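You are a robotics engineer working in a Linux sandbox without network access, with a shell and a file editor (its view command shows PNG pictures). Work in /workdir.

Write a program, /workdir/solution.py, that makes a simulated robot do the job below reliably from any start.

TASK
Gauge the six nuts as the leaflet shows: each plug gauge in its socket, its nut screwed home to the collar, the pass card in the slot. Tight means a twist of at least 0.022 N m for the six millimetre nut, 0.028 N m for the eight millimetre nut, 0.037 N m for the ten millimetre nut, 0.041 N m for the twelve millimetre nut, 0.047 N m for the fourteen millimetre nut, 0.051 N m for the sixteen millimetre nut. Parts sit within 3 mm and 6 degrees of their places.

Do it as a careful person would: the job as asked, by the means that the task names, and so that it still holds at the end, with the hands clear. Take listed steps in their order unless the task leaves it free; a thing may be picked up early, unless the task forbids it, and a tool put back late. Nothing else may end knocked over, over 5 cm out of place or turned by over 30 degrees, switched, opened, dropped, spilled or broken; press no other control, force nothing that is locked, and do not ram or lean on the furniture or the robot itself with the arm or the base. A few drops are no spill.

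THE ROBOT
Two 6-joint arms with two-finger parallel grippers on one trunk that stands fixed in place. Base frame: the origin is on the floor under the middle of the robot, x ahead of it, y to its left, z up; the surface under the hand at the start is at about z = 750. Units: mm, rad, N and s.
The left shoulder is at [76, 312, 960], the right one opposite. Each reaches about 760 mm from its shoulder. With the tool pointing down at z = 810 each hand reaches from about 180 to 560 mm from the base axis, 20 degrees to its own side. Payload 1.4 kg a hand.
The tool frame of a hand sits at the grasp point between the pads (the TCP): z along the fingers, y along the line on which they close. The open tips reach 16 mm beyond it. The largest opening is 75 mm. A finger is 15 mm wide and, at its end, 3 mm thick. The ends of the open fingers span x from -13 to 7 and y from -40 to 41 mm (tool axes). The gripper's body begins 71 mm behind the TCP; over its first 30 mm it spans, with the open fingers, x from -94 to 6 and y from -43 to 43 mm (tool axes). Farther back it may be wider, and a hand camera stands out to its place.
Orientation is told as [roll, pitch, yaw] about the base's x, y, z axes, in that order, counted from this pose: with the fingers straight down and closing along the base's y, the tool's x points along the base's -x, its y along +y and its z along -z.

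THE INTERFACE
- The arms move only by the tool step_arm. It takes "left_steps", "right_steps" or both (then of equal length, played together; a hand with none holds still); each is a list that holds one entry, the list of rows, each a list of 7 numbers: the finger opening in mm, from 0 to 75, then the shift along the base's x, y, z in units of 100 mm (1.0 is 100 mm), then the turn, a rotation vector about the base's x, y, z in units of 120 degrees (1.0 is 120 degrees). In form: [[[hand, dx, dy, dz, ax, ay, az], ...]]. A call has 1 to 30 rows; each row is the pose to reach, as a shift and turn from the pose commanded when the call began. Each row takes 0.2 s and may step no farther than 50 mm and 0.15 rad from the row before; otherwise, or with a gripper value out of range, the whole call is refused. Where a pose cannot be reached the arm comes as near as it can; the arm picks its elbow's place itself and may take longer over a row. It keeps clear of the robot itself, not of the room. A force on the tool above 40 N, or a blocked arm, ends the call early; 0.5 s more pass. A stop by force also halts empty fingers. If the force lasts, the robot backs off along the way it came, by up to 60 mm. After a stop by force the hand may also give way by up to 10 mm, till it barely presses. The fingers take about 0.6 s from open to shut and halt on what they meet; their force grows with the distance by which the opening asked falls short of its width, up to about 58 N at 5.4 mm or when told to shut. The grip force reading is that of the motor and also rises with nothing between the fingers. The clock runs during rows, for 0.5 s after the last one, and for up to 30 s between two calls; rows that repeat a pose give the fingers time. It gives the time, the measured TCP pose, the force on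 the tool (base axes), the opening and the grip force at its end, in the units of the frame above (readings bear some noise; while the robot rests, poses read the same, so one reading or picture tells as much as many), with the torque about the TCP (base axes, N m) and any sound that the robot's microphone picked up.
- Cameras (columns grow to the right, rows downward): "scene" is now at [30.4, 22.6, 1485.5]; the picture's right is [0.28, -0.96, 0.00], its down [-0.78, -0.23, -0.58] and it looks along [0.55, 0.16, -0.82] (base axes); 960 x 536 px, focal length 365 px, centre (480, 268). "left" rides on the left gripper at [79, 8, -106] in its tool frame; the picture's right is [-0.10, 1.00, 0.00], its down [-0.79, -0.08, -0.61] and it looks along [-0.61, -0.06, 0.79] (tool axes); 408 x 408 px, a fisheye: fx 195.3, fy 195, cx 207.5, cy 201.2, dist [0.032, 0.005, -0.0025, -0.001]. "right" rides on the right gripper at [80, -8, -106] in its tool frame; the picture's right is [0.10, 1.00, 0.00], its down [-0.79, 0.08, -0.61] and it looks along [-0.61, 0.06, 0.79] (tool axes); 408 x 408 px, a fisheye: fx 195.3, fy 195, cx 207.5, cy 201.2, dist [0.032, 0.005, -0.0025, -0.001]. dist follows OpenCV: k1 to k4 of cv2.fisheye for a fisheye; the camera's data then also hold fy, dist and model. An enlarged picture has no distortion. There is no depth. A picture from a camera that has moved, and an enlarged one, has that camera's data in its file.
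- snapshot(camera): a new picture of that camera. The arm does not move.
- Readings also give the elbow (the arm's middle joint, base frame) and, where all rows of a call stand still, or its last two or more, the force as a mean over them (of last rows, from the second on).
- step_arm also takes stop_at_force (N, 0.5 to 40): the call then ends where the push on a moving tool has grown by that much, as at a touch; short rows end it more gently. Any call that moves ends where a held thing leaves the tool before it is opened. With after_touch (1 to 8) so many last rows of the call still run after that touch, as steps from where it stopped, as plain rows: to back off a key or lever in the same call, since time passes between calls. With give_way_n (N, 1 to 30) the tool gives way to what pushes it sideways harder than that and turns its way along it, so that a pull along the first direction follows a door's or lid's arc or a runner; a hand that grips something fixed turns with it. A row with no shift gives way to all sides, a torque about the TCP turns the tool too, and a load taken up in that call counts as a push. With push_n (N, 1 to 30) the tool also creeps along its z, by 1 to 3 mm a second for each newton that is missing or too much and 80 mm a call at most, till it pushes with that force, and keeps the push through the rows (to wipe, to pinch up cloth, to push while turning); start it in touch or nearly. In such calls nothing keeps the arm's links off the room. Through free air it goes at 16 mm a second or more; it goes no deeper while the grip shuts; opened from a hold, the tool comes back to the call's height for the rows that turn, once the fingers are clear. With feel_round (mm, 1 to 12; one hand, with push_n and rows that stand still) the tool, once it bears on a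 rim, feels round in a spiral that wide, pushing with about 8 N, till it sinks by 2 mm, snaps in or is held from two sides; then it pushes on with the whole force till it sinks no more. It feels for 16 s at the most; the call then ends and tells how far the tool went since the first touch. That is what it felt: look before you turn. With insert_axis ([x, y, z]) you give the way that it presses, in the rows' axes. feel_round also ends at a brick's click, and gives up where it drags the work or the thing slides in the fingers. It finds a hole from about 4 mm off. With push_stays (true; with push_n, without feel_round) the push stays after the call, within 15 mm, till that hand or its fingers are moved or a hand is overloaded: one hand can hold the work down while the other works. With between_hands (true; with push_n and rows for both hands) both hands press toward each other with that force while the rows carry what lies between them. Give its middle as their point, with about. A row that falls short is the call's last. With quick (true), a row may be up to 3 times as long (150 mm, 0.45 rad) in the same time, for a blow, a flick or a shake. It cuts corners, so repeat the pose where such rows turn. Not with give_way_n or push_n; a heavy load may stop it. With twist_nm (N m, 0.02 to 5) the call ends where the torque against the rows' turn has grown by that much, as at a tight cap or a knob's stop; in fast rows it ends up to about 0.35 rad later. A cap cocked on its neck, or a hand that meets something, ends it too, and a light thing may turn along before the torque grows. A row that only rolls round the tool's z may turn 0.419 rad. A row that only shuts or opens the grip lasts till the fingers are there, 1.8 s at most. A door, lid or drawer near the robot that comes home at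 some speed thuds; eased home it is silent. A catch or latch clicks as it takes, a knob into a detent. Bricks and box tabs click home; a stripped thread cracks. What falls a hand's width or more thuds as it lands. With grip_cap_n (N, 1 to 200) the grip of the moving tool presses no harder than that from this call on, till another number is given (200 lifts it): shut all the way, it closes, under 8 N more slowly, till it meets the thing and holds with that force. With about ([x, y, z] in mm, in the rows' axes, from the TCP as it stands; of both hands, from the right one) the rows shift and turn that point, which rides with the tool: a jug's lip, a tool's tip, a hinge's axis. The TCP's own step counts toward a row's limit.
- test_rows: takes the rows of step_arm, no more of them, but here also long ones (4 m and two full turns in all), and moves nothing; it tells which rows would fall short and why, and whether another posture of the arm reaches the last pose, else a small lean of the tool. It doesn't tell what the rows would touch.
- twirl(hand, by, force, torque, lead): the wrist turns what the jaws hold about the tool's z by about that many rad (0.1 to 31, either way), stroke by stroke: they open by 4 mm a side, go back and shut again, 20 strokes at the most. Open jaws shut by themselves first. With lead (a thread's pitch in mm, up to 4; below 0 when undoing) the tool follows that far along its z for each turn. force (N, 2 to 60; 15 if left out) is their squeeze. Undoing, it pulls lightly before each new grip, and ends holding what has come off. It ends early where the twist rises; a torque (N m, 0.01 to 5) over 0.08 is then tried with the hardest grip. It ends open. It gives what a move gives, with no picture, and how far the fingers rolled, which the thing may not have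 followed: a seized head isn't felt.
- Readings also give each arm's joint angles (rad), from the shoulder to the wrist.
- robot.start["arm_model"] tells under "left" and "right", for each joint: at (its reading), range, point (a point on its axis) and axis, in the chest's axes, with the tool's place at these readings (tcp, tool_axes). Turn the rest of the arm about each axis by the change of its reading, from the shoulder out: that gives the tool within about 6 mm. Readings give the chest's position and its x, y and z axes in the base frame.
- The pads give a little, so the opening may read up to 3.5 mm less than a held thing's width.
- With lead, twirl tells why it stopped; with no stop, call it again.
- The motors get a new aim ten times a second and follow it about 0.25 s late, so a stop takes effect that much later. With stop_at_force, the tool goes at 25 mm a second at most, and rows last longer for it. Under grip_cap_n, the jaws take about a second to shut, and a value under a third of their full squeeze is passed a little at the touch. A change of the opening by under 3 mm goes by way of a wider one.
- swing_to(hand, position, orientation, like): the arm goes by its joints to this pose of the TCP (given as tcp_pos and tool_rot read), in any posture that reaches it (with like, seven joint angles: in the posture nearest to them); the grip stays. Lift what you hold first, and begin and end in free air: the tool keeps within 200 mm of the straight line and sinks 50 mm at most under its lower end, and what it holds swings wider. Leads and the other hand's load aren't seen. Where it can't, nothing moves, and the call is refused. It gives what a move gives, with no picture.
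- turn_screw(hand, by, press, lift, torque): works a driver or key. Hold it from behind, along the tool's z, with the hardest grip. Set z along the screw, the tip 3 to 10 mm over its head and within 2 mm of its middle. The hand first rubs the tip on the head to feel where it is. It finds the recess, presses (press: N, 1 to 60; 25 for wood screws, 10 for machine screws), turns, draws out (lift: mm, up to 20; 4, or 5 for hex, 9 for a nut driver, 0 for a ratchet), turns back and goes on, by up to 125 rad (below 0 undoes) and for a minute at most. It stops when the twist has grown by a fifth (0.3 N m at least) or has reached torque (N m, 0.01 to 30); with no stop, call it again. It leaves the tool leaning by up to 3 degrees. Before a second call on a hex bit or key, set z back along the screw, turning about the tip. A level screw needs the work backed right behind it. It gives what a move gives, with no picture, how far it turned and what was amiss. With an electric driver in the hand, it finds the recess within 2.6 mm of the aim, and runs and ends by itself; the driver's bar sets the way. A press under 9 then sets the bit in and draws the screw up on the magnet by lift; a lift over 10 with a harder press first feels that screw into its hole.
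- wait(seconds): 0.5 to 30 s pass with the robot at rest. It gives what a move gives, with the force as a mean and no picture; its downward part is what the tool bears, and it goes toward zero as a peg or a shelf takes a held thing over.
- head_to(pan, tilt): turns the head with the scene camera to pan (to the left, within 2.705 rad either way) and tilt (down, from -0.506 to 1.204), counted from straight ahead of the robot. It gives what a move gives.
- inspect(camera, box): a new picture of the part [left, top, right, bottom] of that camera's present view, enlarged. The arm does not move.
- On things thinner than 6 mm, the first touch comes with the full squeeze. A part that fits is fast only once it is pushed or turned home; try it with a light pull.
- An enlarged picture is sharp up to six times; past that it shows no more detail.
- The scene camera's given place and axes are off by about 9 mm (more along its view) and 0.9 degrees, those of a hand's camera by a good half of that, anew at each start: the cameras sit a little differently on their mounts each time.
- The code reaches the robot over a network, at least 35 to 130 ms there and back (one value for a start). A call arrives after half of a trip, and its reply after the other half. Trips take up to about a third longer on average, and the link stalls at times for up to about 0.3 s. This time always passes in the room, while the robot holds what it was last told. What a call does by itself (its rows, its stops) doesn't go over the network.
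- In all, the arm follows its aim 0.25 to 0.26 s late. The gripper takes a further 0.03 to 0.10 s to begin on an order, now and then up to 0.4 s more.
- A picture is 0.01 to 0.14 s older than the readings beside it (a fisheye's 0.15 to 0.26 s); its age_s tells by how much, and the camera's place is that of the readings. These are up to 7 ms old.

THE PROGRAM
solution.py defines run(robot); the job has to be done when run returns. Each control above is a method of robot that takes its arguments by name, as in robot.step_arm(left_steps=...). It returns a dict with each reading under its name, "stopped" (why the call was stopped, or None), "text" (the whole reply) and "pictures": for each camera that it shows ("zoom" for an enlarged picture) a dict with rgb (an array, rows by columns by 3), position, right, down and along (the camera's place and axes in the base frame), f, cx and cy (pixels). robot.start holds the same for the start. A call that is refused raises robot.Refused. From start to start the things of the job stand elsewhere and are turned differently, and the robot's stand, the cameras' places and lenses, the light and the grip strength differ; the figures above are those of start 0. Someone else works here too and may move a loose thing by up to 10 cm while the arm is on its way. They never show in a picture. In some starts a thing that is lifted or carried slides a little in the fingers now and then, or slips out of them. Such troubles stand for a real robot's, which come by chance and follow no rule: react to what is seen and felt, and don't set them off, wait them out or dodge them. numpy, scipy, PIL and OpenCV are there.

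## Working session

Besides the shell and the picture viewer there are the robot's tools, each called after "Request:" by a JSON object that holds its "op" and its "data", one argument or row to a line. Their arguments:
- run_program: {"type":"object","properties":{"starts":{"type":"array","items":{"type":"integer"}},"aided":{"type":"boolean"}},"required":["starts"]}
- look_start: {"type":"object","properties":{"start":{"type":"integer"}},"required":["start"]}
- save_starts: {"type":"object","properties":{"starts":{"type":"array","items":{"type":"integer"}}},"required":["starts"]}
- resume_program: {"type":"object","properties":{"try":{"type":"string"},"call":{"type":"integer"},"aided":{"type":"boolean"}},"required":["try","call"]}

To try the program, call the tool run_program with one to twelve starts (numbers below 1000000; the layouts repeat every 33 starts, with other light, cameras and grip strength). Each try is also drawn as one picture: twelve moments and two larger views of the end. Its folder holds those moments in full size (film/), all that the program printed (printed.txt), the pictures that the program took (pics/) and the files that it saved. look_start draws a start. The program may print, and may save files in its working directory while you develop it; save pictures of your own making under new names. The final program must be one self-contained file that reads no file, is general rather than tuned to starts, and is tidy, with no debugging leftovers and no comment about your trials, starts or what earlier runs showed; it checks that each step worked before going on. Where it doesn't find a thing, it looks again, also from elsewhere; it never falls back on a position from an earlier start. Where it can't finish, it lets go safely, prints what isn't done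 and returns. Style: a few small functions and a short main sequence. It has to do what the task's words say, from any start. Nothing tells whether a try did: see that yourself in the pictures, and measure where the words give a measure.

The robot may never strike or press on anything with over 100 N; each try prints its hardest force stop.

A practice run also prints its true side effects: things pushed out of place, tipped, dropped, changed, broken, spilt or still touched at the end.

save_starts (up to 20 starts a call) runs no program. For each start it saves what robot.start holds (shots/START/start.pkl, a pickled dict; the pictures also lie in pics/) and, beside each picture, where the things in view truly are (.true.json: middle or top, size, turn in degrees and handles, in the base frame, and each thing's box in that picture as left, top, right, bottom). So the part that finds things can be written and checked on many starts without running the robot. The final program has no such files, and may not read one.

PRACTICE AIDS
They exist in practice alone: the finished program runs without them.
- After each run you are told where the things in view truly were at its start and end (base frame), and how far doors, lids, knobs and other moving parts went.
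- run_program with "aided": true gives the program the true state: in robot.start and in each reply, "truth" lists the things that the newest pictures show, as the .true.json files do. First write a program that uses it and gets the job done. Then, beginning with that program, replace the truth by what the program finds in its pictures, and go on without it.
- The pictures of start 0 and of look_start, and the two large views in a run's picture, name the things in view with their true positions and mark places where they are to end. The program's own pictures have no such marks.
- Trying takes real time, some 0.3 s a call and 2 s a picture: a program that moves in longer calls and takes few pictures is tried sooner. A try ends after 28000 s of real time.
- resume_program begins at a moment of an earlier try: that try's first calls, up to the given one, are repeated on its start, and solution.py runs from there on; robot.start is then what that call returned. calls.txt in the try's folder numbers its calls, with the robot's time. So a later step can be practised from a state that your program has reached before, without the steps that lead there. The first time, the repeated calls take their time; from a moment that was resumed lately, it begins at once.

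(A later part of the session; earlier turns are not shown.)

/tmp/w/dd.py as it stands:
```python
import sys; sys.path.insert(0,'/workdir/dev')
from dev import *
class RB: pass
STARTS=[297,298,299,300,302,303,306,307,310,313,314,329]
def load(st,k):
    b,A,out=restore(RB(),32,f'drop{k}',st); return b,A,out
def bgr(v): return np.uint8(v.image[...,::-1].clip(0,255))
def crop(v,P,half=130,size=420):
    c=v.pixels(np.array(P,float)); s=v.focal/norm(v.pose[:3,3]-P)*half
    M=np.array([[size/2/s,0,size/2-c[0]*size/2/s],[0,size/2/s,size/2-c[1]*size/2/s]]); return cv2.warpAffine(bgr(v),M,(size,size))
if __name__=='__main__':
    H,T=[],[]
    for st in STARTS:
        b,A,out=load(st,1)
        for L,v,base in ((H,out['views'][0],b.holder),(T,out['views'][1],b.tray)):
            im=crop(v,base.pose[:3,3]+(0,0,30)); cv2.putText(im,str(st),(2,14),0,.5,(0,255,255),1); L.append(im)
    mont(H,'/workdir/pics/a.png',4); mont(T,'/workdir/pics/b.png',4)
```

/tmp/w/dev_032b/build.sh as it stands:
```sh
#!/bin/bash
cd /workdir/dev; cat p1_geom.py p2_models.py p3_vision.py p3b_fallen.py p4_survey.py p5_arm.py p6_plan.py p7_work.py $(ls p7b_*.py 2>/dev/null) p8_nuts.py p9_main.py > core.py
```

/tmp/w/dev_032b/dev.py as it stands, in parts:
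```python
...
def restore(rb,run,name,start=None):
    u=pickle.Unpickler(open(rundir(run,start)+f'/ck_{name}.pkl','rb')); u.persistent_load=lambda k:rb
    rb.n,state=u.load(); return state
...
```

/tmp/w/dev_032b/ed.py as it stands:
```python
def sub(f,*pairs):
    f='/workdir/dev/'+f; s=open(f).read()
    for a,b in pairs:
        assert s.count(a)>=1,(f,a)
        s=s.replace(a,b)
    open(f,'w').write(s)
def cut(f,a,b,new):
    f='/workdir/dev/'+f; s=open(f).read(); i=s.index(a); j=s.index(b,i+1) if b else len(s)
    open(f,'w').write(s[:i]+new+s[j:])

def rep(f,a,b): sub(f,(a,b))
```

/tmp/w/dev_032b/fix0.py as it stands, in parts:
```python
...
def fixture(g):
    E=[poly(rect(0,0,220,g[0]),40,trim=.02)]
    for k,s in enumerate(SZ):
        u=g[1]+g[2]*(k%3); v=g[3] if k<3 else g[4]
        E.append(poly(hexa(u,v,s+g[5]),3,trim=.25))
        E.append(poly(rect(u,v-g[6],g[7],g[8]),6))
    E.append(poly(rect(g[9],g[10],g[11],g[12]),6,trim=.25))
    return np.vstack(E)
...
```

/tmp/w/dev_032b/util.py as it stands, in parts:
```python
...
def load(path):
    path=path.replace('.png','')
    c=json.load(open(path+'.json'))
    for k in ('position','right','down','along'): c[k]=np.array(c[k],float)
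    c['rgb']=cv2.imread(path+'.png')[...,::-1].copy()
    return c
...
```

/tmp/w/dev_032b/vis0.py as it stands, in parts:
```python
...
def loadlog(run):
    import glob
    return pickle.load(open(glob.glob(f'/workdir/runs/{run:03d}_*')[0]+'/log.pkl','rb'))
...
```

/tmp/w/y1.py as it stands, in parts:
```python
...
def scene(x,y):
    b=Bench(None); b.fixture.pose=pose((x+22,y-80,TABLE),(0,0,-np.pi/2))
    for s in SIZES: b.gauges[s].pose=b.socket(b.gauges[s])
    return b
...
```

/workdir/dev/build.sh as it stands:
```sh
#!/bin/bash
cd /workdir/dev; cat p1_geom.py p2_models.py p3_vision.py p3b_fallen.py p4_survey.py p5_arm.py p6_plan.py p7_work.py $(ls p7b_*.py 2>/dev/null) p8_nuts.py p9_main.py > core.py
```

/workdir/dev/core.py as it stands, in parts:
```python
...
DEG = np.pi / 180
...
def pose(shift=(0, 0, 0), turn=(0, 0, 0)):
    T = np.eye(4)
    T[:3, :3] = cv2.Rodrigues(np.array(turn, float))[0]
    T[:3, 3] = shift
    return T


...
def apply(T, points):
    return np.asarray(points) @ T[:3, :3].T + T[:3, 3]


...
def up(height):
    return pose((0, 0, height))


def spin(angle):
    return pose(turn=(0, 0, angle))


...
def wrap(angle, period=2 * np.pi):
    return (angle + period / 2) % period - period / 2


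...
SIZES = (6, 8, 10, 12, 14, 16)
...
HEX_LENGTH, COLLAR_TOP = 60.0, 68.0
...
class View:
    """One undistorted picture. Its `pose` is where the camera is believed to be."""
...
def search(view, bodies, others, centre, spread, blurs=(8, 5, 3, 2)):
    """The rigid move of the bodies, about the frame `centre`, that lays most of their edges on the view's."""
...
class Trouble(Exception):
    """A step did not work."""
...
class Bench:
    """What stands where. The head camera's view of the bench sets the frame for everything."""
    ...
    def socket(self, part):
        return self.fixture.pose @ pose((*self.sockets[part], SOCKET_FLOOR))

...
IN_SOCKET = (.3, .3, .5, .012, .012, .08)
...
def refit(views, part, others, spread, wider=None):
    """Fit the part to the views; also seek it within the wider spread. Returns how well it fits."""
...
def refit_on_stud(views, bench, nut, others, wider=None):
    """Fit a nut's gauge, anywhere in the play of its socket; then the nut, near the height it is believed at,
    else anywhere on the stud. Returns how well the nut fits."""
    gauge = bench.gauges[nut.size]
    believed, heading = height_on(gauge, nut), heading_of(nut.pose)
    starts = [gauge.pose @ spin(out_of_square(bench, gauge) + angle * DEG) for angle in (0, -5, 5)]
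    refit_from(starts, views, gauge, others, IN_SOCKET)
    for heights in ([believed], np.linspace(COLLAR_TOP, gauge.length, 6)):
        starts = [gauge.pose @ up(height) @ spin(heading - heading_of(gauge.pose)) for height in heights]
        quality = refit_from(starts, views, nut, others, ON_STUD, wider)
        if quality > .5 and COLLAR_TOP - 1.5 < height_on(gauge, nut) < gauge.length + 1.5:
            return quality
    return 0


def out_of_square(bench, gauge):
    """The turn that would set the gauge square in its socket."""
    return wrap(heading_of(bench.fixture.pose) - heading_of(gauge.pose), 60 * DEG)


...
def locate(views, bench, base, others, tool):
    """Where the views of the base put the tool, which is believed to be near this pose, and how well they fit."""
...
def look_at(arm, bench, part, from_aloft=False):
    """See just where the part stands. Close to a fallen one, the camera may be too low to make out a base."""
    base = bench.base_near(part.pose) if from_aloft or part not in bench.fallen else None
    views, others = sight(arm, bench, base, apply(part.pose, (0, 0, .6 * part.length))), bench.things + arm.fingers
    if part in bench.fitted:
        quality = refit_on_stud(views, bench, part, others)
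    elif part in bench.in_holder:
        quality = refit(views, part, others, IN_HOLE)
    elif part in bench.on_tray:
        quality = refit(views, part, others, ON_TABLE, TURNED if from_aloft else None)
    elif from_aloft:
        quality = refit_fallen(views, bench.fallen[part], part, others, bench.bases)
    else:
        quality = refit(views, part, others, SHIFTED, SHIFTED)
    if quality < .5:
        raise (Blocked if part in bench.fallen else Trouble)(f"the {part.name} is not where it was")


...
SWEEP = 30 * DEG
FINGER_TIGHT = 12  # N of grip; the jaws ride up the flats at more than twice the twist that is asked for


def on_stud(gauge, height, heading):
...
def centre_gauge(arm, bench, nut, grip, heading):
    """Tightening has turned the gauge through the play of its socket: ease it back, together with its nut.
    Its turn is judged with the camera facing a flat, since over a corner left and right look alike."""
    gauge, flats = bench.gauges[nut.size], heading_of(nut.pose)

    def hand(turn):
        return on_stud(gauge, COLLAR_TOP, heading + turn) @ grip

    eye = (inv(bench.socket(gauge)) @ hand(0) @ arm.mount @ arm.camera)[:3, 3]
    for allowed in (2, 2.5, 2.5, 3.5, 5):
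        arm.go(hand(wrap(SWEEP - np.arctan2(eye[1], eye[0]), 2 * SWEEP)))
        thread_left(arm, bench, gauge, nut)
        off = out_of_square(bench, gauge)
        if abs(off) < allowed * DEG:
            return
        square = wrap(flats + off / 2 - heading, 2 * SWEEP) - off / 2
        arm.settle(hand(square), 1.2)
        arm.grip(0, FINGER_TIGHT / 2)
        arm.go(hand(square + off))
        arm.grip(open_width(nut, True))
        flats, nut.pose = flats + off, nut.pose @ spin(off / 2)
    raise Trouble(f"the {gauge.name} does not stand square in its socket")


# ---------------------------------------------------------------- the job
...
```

View /workdir/pics/a.png

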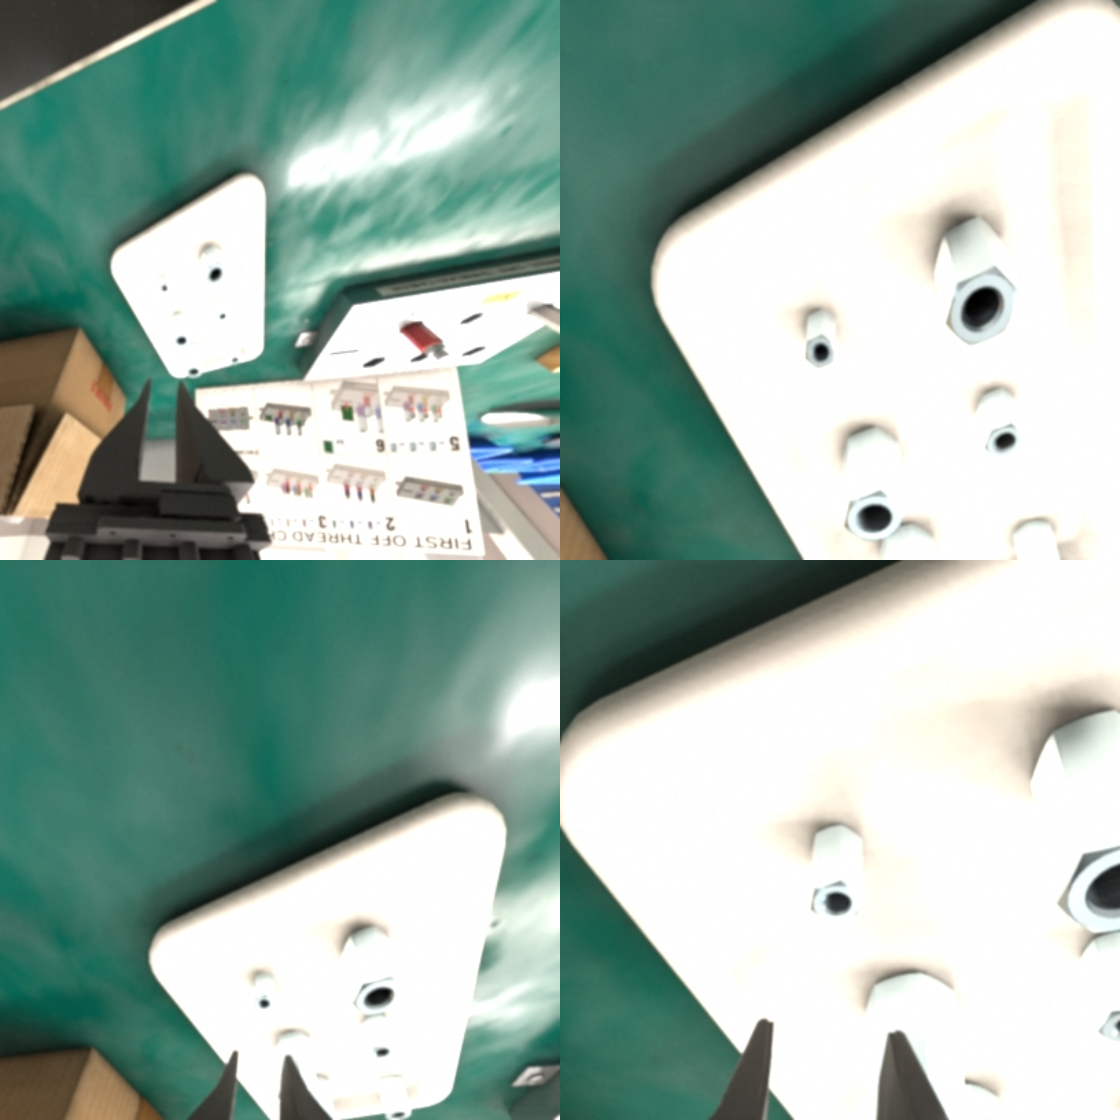

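```bash
cd /workdir; awk '$1>=640 && $1<=697' runs/036_start330/dbg.txt | grep -v "review\|sight" | cut -c1-190 | tail -42
cd /tmp/w; cat > y7.py <<'E'
from dd import *
import re
R=np.random.default_rng(0); true=[]; false=[]
for d in sorted(glob.glob('/workdir/runs/036_*')):
    st=int(d.split('start')[1]); log=loadlog(36,st); L=open(d+'/dbg.txt').read().split('\n')
    for size in (6,10):
        class RB: pass
        b,A=restore(RB(),36,f'M{size}nu' if size>9 else 'M6nut',st) if False else (None,None)
    for i,l in enumerate(L):
        if 'sight' in l and 'tray' in l:
            m=re.search(r'refit (M\d+) nut q(\S+)',L[i+1])
            if m: true.append((float(m[2]),m[1],st))
print(sorted(true)[:24])
true=[]
for d in sorted(glob.glob('/workdir/runs/02[57]_*')):
    L=open(d+'/dbg.txt').read().split('\n')
    for i,l in enumerate(L):
        if 'sight' in l and 'tray' in l:
            m=re.search(r'refit (M\d+) nut q(\S+)',L[i+1])
            if m: true.append((float(m[2]),m[1],d[-8:]))
print(len(true),sorted(true)[:24])
E
python3 y7.py
```

```text
650     refit M6 gauge q0.91 [0.1 0.1 -0.0 -0.2 -0.0 -3.9] at [460.0 90.5 794.1] true [466.0, 90.0, 795.0] yaw -90.0 tilt 0
650     refit M6 nut q0.87 [-0.0 -0.0 0.1 -0.0 -0.0 -0.0] at [459.8 90.6 834.0] true [466.0, 90.0, 834.0] yaw 136.0 tilt 0
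652   settle 1 [-0.1 0.2 -0.7 0.1 0.1 -0.0] trim [2.2 7.4 1.5 -2.9 -3.8 -2.3]
655     refit M6 gauge q0.82 [-0.0 -0.0 0.1 0.1 -0.1 0.7] at [459.9 90.5 794.2] true [466.0, 90.0, 795.0] yaw -90.0 tilt 0
655     refit M6 gauge q0.83 [-0.1 -0.1 0.1 0.1 -0.1 5.1] at [459.9 90.5 794.2] true [466.0, 90.0, 795.0] yaw -90.0 tilt 0
655     refit M6 gauge q0.85 [0.0 0.0 0.1 0.1 -0.1 -3.6] at [459.9 90.5 794.2] true [466.0, 90.0, 795.0] yaw -90.0 tilt 0
655     refit M6 nut q0.95 [0.0 0.0 -0.1 -0.0 -0.0 0.4] at [459.8 90.6 834.0] true [466.0, 90.0, 834.0] yaw 136.0 tilt 0
655   THREAD_LEFT 0.37
657   grip (0, 12) gap 9.6 [0.3 0.4 0.9 0.0 -0.2 0.4]
661   stroke 1 start [-0.9 1.0 -5.5 0.2 0.5 -0.4] end [0.2 1.5 -3.1 0.3 0.1 1.5] [9.6, 9.6, 9.6, 9.8] [0.05, 0.2, 0.25, 0.18] False
663   grip (0, 12) gap 10.4 [0.6 -0.3 1.9 0.0 0.1 -0.1]
667   stroke 1 start [-0.3 0.6 -1.9 0.1 -0.0 0.1] end [0.8 0.3 0.1 -0.3 -0.2 0.9] [10.4, 9.8, 9.6, 10.4] [0.13, 0.08, 0.12, 0.12] True
668   grip (22.6,) gap 22.4 [-0.6 0.4 -0.3 0.2 0.3 -0.0]
671     refit M6 gauge q0.91 [0.0 0.0 0.2 -0.1 0.1 -5.4] at [460.0 90.5 794.4] true [466.0, 90.0, 795.0] yaw -96.0 tilt 0
671     refit M6 gauge q0.93 [0.0 0.0 0.2 -0.1 0.1 -0.8] at [460.0 90.5 794.4] true [466.0, 90.0, 795.0] yaw -96.0 tilt 0
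671     refit M6 gauge q0.92 [0.0 0.0 0.2 -0.0 0.1 -10.0] at [460.1 90.5 794.3] true [466.0, 90.0, 795.0] yaw -96.0 tilt 0
671     refit M6 nut q0.94 [0.0 0.0 0.1 -0.0 -0.0 23.9] at [459.9 90.6 834.2] true [466.0, 90.0, 834.0] yaw 130.0 tilt 0
671   THREAD_LEFT 0.3
673   grip (0, 12) gap 9.2 [0.9 -0.0 -0.2 -0.0 -0.4 -0.1]
677   stroke 1 start [-0.7 0.3 -2.0 -0.3 0.6 0.1] end [0.0 0.6 -2.3 0.1 -0.0 1.5] [9.2, 9.2, 9.2, 9.4] [0.12, 0.18, 0.24, 0.18] False
679   grip (0, 12) gap 9.6 [0.5 -0.6 1.5 -0.0 -0.2 0.0]
680   stroke 1 start [0.6 1.1 -0.1 -0.0 -0.0 0.1] end [1.1 -0.7 1.3 0.1 -0.3 1.2] [10.4] [0.16] True
681   grip (22.6,) gap 22.4 [0.3 0.3 -0.0 -0.1 -0.0 -0.8]
684     refit M6 gauge q0.60 [0.0 0.1 0.2 0.5 0.1 -5.7] at [459.9 90.2 794.5] true [466.0, 90.0, 795.0] yaw -117.0 tilt 0
684     refit M6 gauge q0.66 [-0.0 -0.1 0.2 0.4 0.1 -8.3] at [459.8 90.2 794.5] true [466.0, 90.0, 795.0] yaw -117.0 tilt 0
684     refit M6 gauge q0.67 [0.0 0.2 0.2 0.7 -0.0 -0.7] at [459.9 90.3 794.5] true [466.0, 90.0, 795.0] yaw -117.0 tilt 0
684     refit M6 nut q0.94 [0.0 0.0 -0.1 -0.0 0.0 18.6] at [459.6 90.0 834.1] true [466.0, 90.0, 835.0] yaw 109.0 tilt 0
684   THREAD_LEFT 0.06
688     refit M6 gauge q0.51 [0.1 0.1 -0.0 -0.1 0.1 -3.1] at [460.1 90.4 794.5] true [466.0, 90.0, 795.0] yaw -117.0 tilt 0
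688     refit M6 gauge q0.58 [0.1 0.1 -0.0 -0.1 0.1 -12.0] at [460.1 90.4 794.5] true [466.0, 90.0, 795.0] yaw -117.0 tilt 0
688     refit M6 gauge q0.54 [0.0 0.0 -0.0 -0.1 0.1 6.5] at [460.1 90.4 794.5] true [466.0, 90.0, 795.0] yaw -117.0 tilt 0
688     refit M6 nut q0.89 [0.1 0.1 0.2 0.0 0.0 0.5] at [459.9 90.2 834.3] true [466.0, 90.0, 835.0] yaw 109.0 tilt 0
688   THREAD_LEFT 0.29
690   settle 2 [0.7 -0.2 0.8 -0.1 -0.2 0.1] trim [1.4 3.7 -3.0 0.9 -3.2 -4.9]
691   grip (0, 6.0) gap 9.6 [0.3 0.3 0.3 0.2 -0.1 -0.4]
693   grip (22.6,) gap 22.6 [-1.3 0.3 -2.4 -0.0 0.2 0.3]
697     refit M6 gauge q0.93 [-0.1 -0.1 -0.1 -0.3 -0.1 1.3] at [460.0 90.5 794.4] true [466.0, 90.0, 794.0] yaw -90.0 tilt 0
697     refit M6 gauge q0.93 [-0.1 -0.1 -0.1 -0.3 -0.1 5.9] at [460.0 90.5 794.4] true [466.0, 90.0, 794.0] yaw -90.0 tilt 0
697     refit M6 gauge q0.96 [-0.1 -0.1 -0.1 -0.3 -0.1 -3.3] at [460.0 90.5 794.4] true [466.0, 90.0, 794.0] yaw -90.0 tilt 0
697     refit M6 nut q0.97 [0.0 0.1 -0.0 0.0 0.0 24.9] at [459.8 90.6 834.2] true [466.0, 90.0, 834.0] yaw 142.0 tilt 0
697   THREAD_LEFT 0.26
697 CENTRE M6 nut l true -27 est 4.3 view 58 nut-gauge -14 nuterr -0.3 | true -27 est -17.0 view 31 nut-gauge -14 nuterr 0.2 | true 0 est 1.7 view 30 nut-gauge -8 nuterr 0.6
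[(0.47, 'M6', 333), (0.48, 'M6', 333), (0.49, 'M6', 333), (0.5, 'M6', 333), (0.55, 'M6', 333), (0.56, 'M6', 346), (0.57, 'M10', 346), (0.57, 'M6', 333), (0.57, 'M6', 333), (0.58, 'M6', 333), (0.63, 'M10', 333), (0.64, 'M6', 347), (0.64, 'M6', 352), (0.66, 'M6', 348), (0.66, 'M6', 355), (0.68, 'M6', 350), (0.69, 'M10', 333), (0.7, 'M6', 346), (0.71, 'M6', 350), (0.71, 'M6', 351), (0.72, 'M10', 348), (0.73, 'M10', 352), (0.75, 'M10', 345), (0.75, 'M10', 347)]
262 [(0.07, 'M8', '_start30'), (0.08, 'M8', '_start24'), (0.1, 'M8', '_start29'), (0.1, 'M8', '_start32'), (0.11, 'M6', '_start28'), (0.28, 'M8', '_start23'), (0.55, 'M6', '_start24'), (0.55, 'M8', '_start29'), (0.55, 'M8', '_start48'), (0.58, 'M6', '_start50'), (0.59, 'M10', '_start29'), (0.59, 'M8', '_start25'), (0.6, 'M10', '_start50'), (0.61, 'M6', '_start24'), (0.61, 'M8', '_start29'), (0.63, 'M10', '_start50'), (0.63, 'M6', '_start50'), (0.63, 'M8', '_start24'), (0.64, 'M12', '_start50'), (0.64, 'M14', '_start48'), (0.64, 'M6', '_start29'), (0.64, 'M8', '_start24'), (0.65, 'M8', '_start26'), (0.66, 'M10', '_start50')]
```

```bash
cd /workdir/dev; python3 - <<'E'
from ed import rep
import glob
def anyrep(a,b):
    hits=[f for f in sorted(glob.glob('p[0-9]*.py')) if a in open(f).read()]
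    assert len(hits)==1,(a,hits); rep(hits[0],a,b)
anyrep('''    """Fit a nut's gauge, anywhere in the play of its socket; then the nut, near the height it is believed at,
    else anywhere on the stud. Returns how well the nut fits."""''','''    """Fit a nut's gauge, anywhere in the play of its socket or jammed beyond it; then the nut, near the height
    it is believed at, else anywhere on the stud. Returns how well the nut fits."""''')
anyrep("for angle in (0, -5, 5)]","for angle in (0, -5, 5, -25)]")
anyrep('''    if quality < .5:
        raise (Blocked if part in bench.fallen''','''    if quality < (.38 if part in bench.on_tray else .5):  # in glare, a nut's flats merge with the tray
        raise (Blocked if part in bench.fallen''')
anyrep('''        flats, nut.pose = flats + off, nut.pose @ spin(off / 2)
''','''        flats, nut.pose = flats + off, nut.pose @ spin(off / 2)
        if abs(off) > JAMMED:
            raise Trouble(f"the {gauge.name} was jammed, so its nut has to be tightened again")
''')
anyrep('''twice the twist that is asked for
''','''twice the twist that is asked for
JAMMED = 12 * DEG  # a gauge that is turned this far in its socket springs free, which can slacken its nut
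''')
E
./build.sh; diff core.py /tmp/w/solution_035.py; grep -n "on_tray" core.py; grep -n "def take_stock" -A25 core.py; grep -n "def withdraw" -A22 core.py
cd /tmp/w; cat > y8.py <<'E'
from y1 import *
import re,pickle,core
worst=[]
def run(V,b,size,ny,left):
    g=b.gauges[size]; nut=b.nuts[size]; S=b.socket(g); g.pose=S
    nut.pose=pose(apply(S,(0,0,COLLAR_TOP+left)),(0,0,ny*DEG)); res=[]
    for a in (0,-5,5,-25):
        g.pose=S@spin(a*DEG); r=refit(V,g,b.things,IN_SOCKET); res.append((-out_of_square(b,g)/DEG,r))
    return res
for f in sorted(glob.glob('/tmp/w/pairs_*.pkl')):
    for p in pickle.load(open(f,'rb')):
        V=p['V']
        for w in V: w.image=np.float32(w.image)
        b=Bench(None); b.fixture.pose=p['fix']
        for s in SIZES: b.gauges[s].pose=b.socket(b.gauges[s])
        res=run(V,b,p['size'],p['ny'],p['left']); true=wrap((p['gy']+90)*DEG,60*DEG)/DEG
        if abs(res[3][0]-true)>4: worst.append((round(max(r for _,r in res[:3])-res[3][1],2),p['size'],true,round(res[3][0],1)))
print(len(worst),sorted(worst)[:12])
log=loadlog(36,330)
for n in (684,688):
    b=scene(466,90); V=[View(log[k][2]['pictures']['zoom']) for k in (n-1,n)]; T=V[0].pose
    for s in (8,12,14,16): b.gauges[s].pose=None
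    for w in V: w.on_hand=inv(T)@w.pose
    for k in range(3):
        seen,q=locate(V,b,b.fixture,b.things,T)
        if q>.7: break
        V[0].pose=T; T=inv(search(V[0],[b.fixture],b.things,T@up(120),np.repeat((12,.06),3),(10,6,3,2)))@T
    for w in V: w.pose=seen@w.on_hand
    print(n,q,np.round(run(V,b,6,109,0),2).tolist())
E
python3 y8.py
```

```text
1185,1186c1185,1186
<     """Fit a nut's gauge, anywhere in the play of its socket or jammed beyond it; then the nut, near the height
<     it is believed at, else anywhere on the stud. Returns how well the nut fits."""
---
>     """Fit a nut's gauge, anywhere in the play of its socket; then the nut, near the height it is believed at,
>     else anywhere on the stud. Returns how well the nut fits."""
1189c1189
<     starts = [gauge.pose @ spin(out_of_square(bench, gauge) + angle * DEG) for angle in (0, -5, 5, -25)]
---
>     starts = [gauge.pose @ spin(out_of_square(bench, gauge) + angle * DEG) for angle in (0, -5, 5)]
1315c1315
<     if quality < (.38 if part in bench.on_tray else .5):  # in glare, a nut's flats merge with the tray
---
>     if quality < .5:
1526d1525
< JAMMED = 12 * DEG  # a gauge that is turned this far in its socket springs free, which can slacken its nut
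1632,1642c1631,1633
<     """Tightening has turned the gauge through the play of its socket: ease it back, together with its nut.
<     Its turn is judged with the camera facing a flat, since over a corner left and right look alike."""
<     gauge, flats = bench.gauges[nut.size], heading_of(nut.pose)
< 
<     def hand(turn):
<         return on_stud(gauge, COLLAR_TOP, heading + turn) @ grip
< 
<     eye = (inv(bench.socket(gauge)) @ hand(0) @ arm.mount @ arm.camera)[:3, 3]
<     for allowed in (2, 2.5, 2.5, 3.5, 5):
<         arm.go(hand(wrap(SWEEP - np.arctan2(eye[1], eye[0]), 2 * SWEEP)))
<         thread_left(arm, bench, gauge, nut)
---
>     """Tightening has turned the gauge through the play of its socket: ease it back, together with its nut."""
>     gauge = bench.gauges[nut.size]
>     for allowed in (2.5, 2.5, 3.5, 5):
1646,1647c1637,1638
<         square = wrap(flats + off / 2 - heading, 2 * SWEEP) - off / 2
<         arm.settle(hand(square), 1.2)
---
>         square = heading + flats_from(heading, nut, -SWEEP - off / 2)
>         arm.settle(on_stud(gauge, COLLAR_TOP, square) @ grip, 1.2)
1649c1640
<         arm.go(hand(square + off))
---
>         arm.go(on_stud(gauge, COLLAR_TOP, square + off) @ grip)
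1651,1653c1642,1643
<         flats, nut.pose = flats + off, nut.pose @ spin(off / 2)
<         if abs(off) > JAMMED:
<             raise Trouble(f"the {gauge.name} was jammed, so its nut has to be tightened again")
---
>         nut.pose = nut.pose @ spin(off / 2)
>         thread_left(arm, bench, gauge, nut)
642:        self.in_holder, self.on_tray = list(self.holes), list(self.nuts.values())
644:        self.parts = self.in_holder + self.on_tray
651:        return [base, *{self.holder: self.in_holder, self.tray: self.on_tray}.get(base, ())]
664:        for group in (self.in_holder, self.on_tray):
737:            if part.origin is not None or part not in self.in_holder + self.on_tray:
741:            if part.pose is None or part in self.on_tray and sureness(views[1:], part, self.things) < .8:
755:                self.on_tray.append(part)
800:        others = [thing for thing in self.things if thing not in self.on_tray]
803:            for nut, floor in product(self.on_tray, (TRAY_FLOOR, 0)):
822:        for nut in self.on_tray:
826:        return len(found) == len(self.on_tray)
1309:    elif part in bench.on_tray:
1315:    if quality < (.38 if part in bench.on_tray else .5):  # in glare, a nut's flats merge with the tray
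1450:def take_stock(arms, bench, head=HEAD_POSES[0]):
1451-    """Clear the head's view and look at the bench again."""
1452-    for arm in reversed(arms):
1453-        withdraw(arm)
1454-    bench.look(*head)
1455-    bench.review([arm.held for arm in arms])
1456-
1457-
1458-# ---------------------------------------------------------------- standing a toppled part up again
1459-
1460-ROOM = 2.5  # mm that the hand needs round it
1461-
1462-
1463-def room_at(arm, part, tool, things):
1464-    reach = 70 * min(reach_margin(arm, at) for at in (tool, up(40) @ tool)) if tool[2, 2] < -.35 else 0
1465-    return min(reach, clearance(arm, tool, open_width(part), things, 3)) if reach > ROOM else reach
1466-
1467-
1468-def passable(arm, *tools):
1469-    """Whether the wrist can follow the turns on a round trip over these poses."""
1470-    stops = [gateway(arm), *(aloft(arm, tool) for tool in tools), gateway(arm)]
1471-    return all(reach_margin(arm, at) > 0 for leg in zip(stops, stops[1:]) for at in between(*leg))
1472-
1473-
1474-def toppled_grips(arms, part, things):
1475-    """Best first: the merit, the arm, the grip from above across flats or corners, and the part's way round."""
1436:def withdraw(arm):
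1437-    """Get clear, keeping a part that is still in the hand."""
1438-    if arm.held and not arm.loaded():
1439-        arm.held.lose()
1440-        arm.held = None
1441-    if not arm.parked:
1442-        arm.follow([arm.tool] * 2)
1443-        if not arm.held:
1444-            arm.grip(min(arm.gap + 10, 75))
1445-        with suppress(Trouble):
1446-            rise(arm, np.clip(CRUISE - arm.tool[2, 3], 0, 40))
1447-        park(arm)
1448-
1449-
1450-def take_stock(arms, bench, head=HEAD_POSES[0]):
1451-    """Clear the head's view and look at the bench again."""
1452-    for arm in reversed(arms):
1453-        withdraw(arm)
1454-    bench.look(*head)
1455-    bench.review([arm.held for arm in arms])
1456-
1457-
1458-# ---------------------------------------------------------------- standing a toppled part up again
95 [(np.float64(0.1), 6, -7.0, np.float64(-23.8)), (np.float64(0.1), 8, -6.000000000000008, np.float64(-17.0)), (np.float64(0.12), 10, -5.000000000000001, np.float64(-20.9)), (np.float64(0.13), 6, -5.000000000000001, np.float64(-21.6)), (np.float64(0.14), 8, -6.000000000000008, np.float64(-18.1)), (np.float64(0.14), 10, -5.000000000000001, np.float64(-20.5)), (np.float64(0.15), 6, -7.999999999999998, np.float64(-21.7)), (np.float64(0.15), 6, -3.000000000000001, np.float64(-26.8)), (np.float64(0.16), 6, -6.000000000000002, np.float64(-16.1)), (np.float64(0.16), 8, -5.000000000000001, np.float64(-15.6)), (np.float64(0.18), 6, -7.0, np.float64(-14.7)), (np.float64(0.18), 6, -6.000000000000002, np.float64(-15.8))]
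684 0.888030888030888 [[1.57, 0.63], [-11.17, 0.68], [7.19, 0.66], [-26.47, 0.97]]
688 0.8181818181818182 [[-5.59, 0.5], [-16.64, 0.53], [13.86, 0.57], [-26.47, 0.93]]
```

```bash
cd /workdir; cp dev/core.py solution.py; cp solution.py /tmp/w/solution_037.py; rm -rf /tmp/w/dev_037; mkdir /tmp/w/dev_037; cp dev/p[0-9]*.py /tmp/w/dev_037/; awk 'length>120' solution.py | wc -l; python3 -c "
import ast;ast.parse(open('solution.py').read());print('parses')"; grep -n "open(\|pickle\|truth" solution.py | grep -v is_open; sed -n '/^def centre_gauge/,/^def set_up/p' solution.py; head -30 solution.py
```

```text
0
parses
def centre_gauge(arm, bench, nut, grip, heading):
    """Tightening has turned the gauge through the play of its socket: ease it back, together with its nut.
    Its turn is judged with the camera facing a flat, since over a corner left and right look alike."""
    gauge, flats = bench.gauges[nut.size], heading_of(nut.pose)

    def hand(turn):
        return on_stud(gauge, COLLAR_TOP, heading + turn) @ grip

    eye = (inv(bench.socket(gauge)) @ hand(0) @ arm.mount @ arm.camera)[:3, 3]
    for allowed in (2, 2.5, 2.5, 3.5, 5):
        arm.go(hand(wrap(SWEEP - np.arctan2(eye[1], eye[0]), 2 * SWEEP)))
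        thread_left(arm, bench, gauge, nut)
        off = out_of_square(bench, gauge)
        if abs(off) < allowed * DEG:
            return
        square = wrap(flats + off / 2 - heading, 2 * SWEEP) - off / 2
        arm.settle(hand(square), 1.2)
        arm.grip(0, FINGER_TIGHT / 2)
        arm.go(hand(square + off))
        arm.grip(open_width(nut, True))
        flats, nut.pose = flats + off, nut.pose @ spin(off / 2)
        if abs(off) > JAMMED:
            raise Trouble(f"the {gauge.name} was jammed, so its nut has to be tightened again")
    raise Trouble(f"the {gauge.name} does not stand square in its socket")


# ---------------------------------------------------------------- the job

GAUGE_ORDER, NUT_ORDER = (16, 14, 12, 10, 8, 6), (12, 14, 16, 6, 8, 10)
GAUGE_GRIPS, CARD_GRIPS = (46, 52), (50, 53)  # the heights at which they may be held


def set_up(arms, bench):
"""First off thread check: six plug gauges into their sockets, six nuts home to the collars, the pass card in its slot.

The head camera finds the things by fitting their known shapes to edges. Each hand's camera does the same close up,
which shows how far the soft arm truly is from its readings, and whether a step has worked.
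"""
from contextlib import suppress
from itertools import product

import cv2
import numpy as np
from numpy.linalg import inv, norm
from scipy.spatial import ConvexHull
from scipy.spatial.transform import Rotation

DEG = np.pi / 180
RANDOM = np.random.default_rng(0)


# ---------------------------------------------------------------- poses (4 x 4, mm)

def pose(shift=(0, 0, 0), turn=(0, 0, 0)):
    T = np.eye(4)
    T[:3, :3] = cv2.Rodrigues(np.array(turn, float))[0]
    T[:3, 3] = shift
    return T


def nudge(x):
    return pose(x[:3], x[3:6])
```

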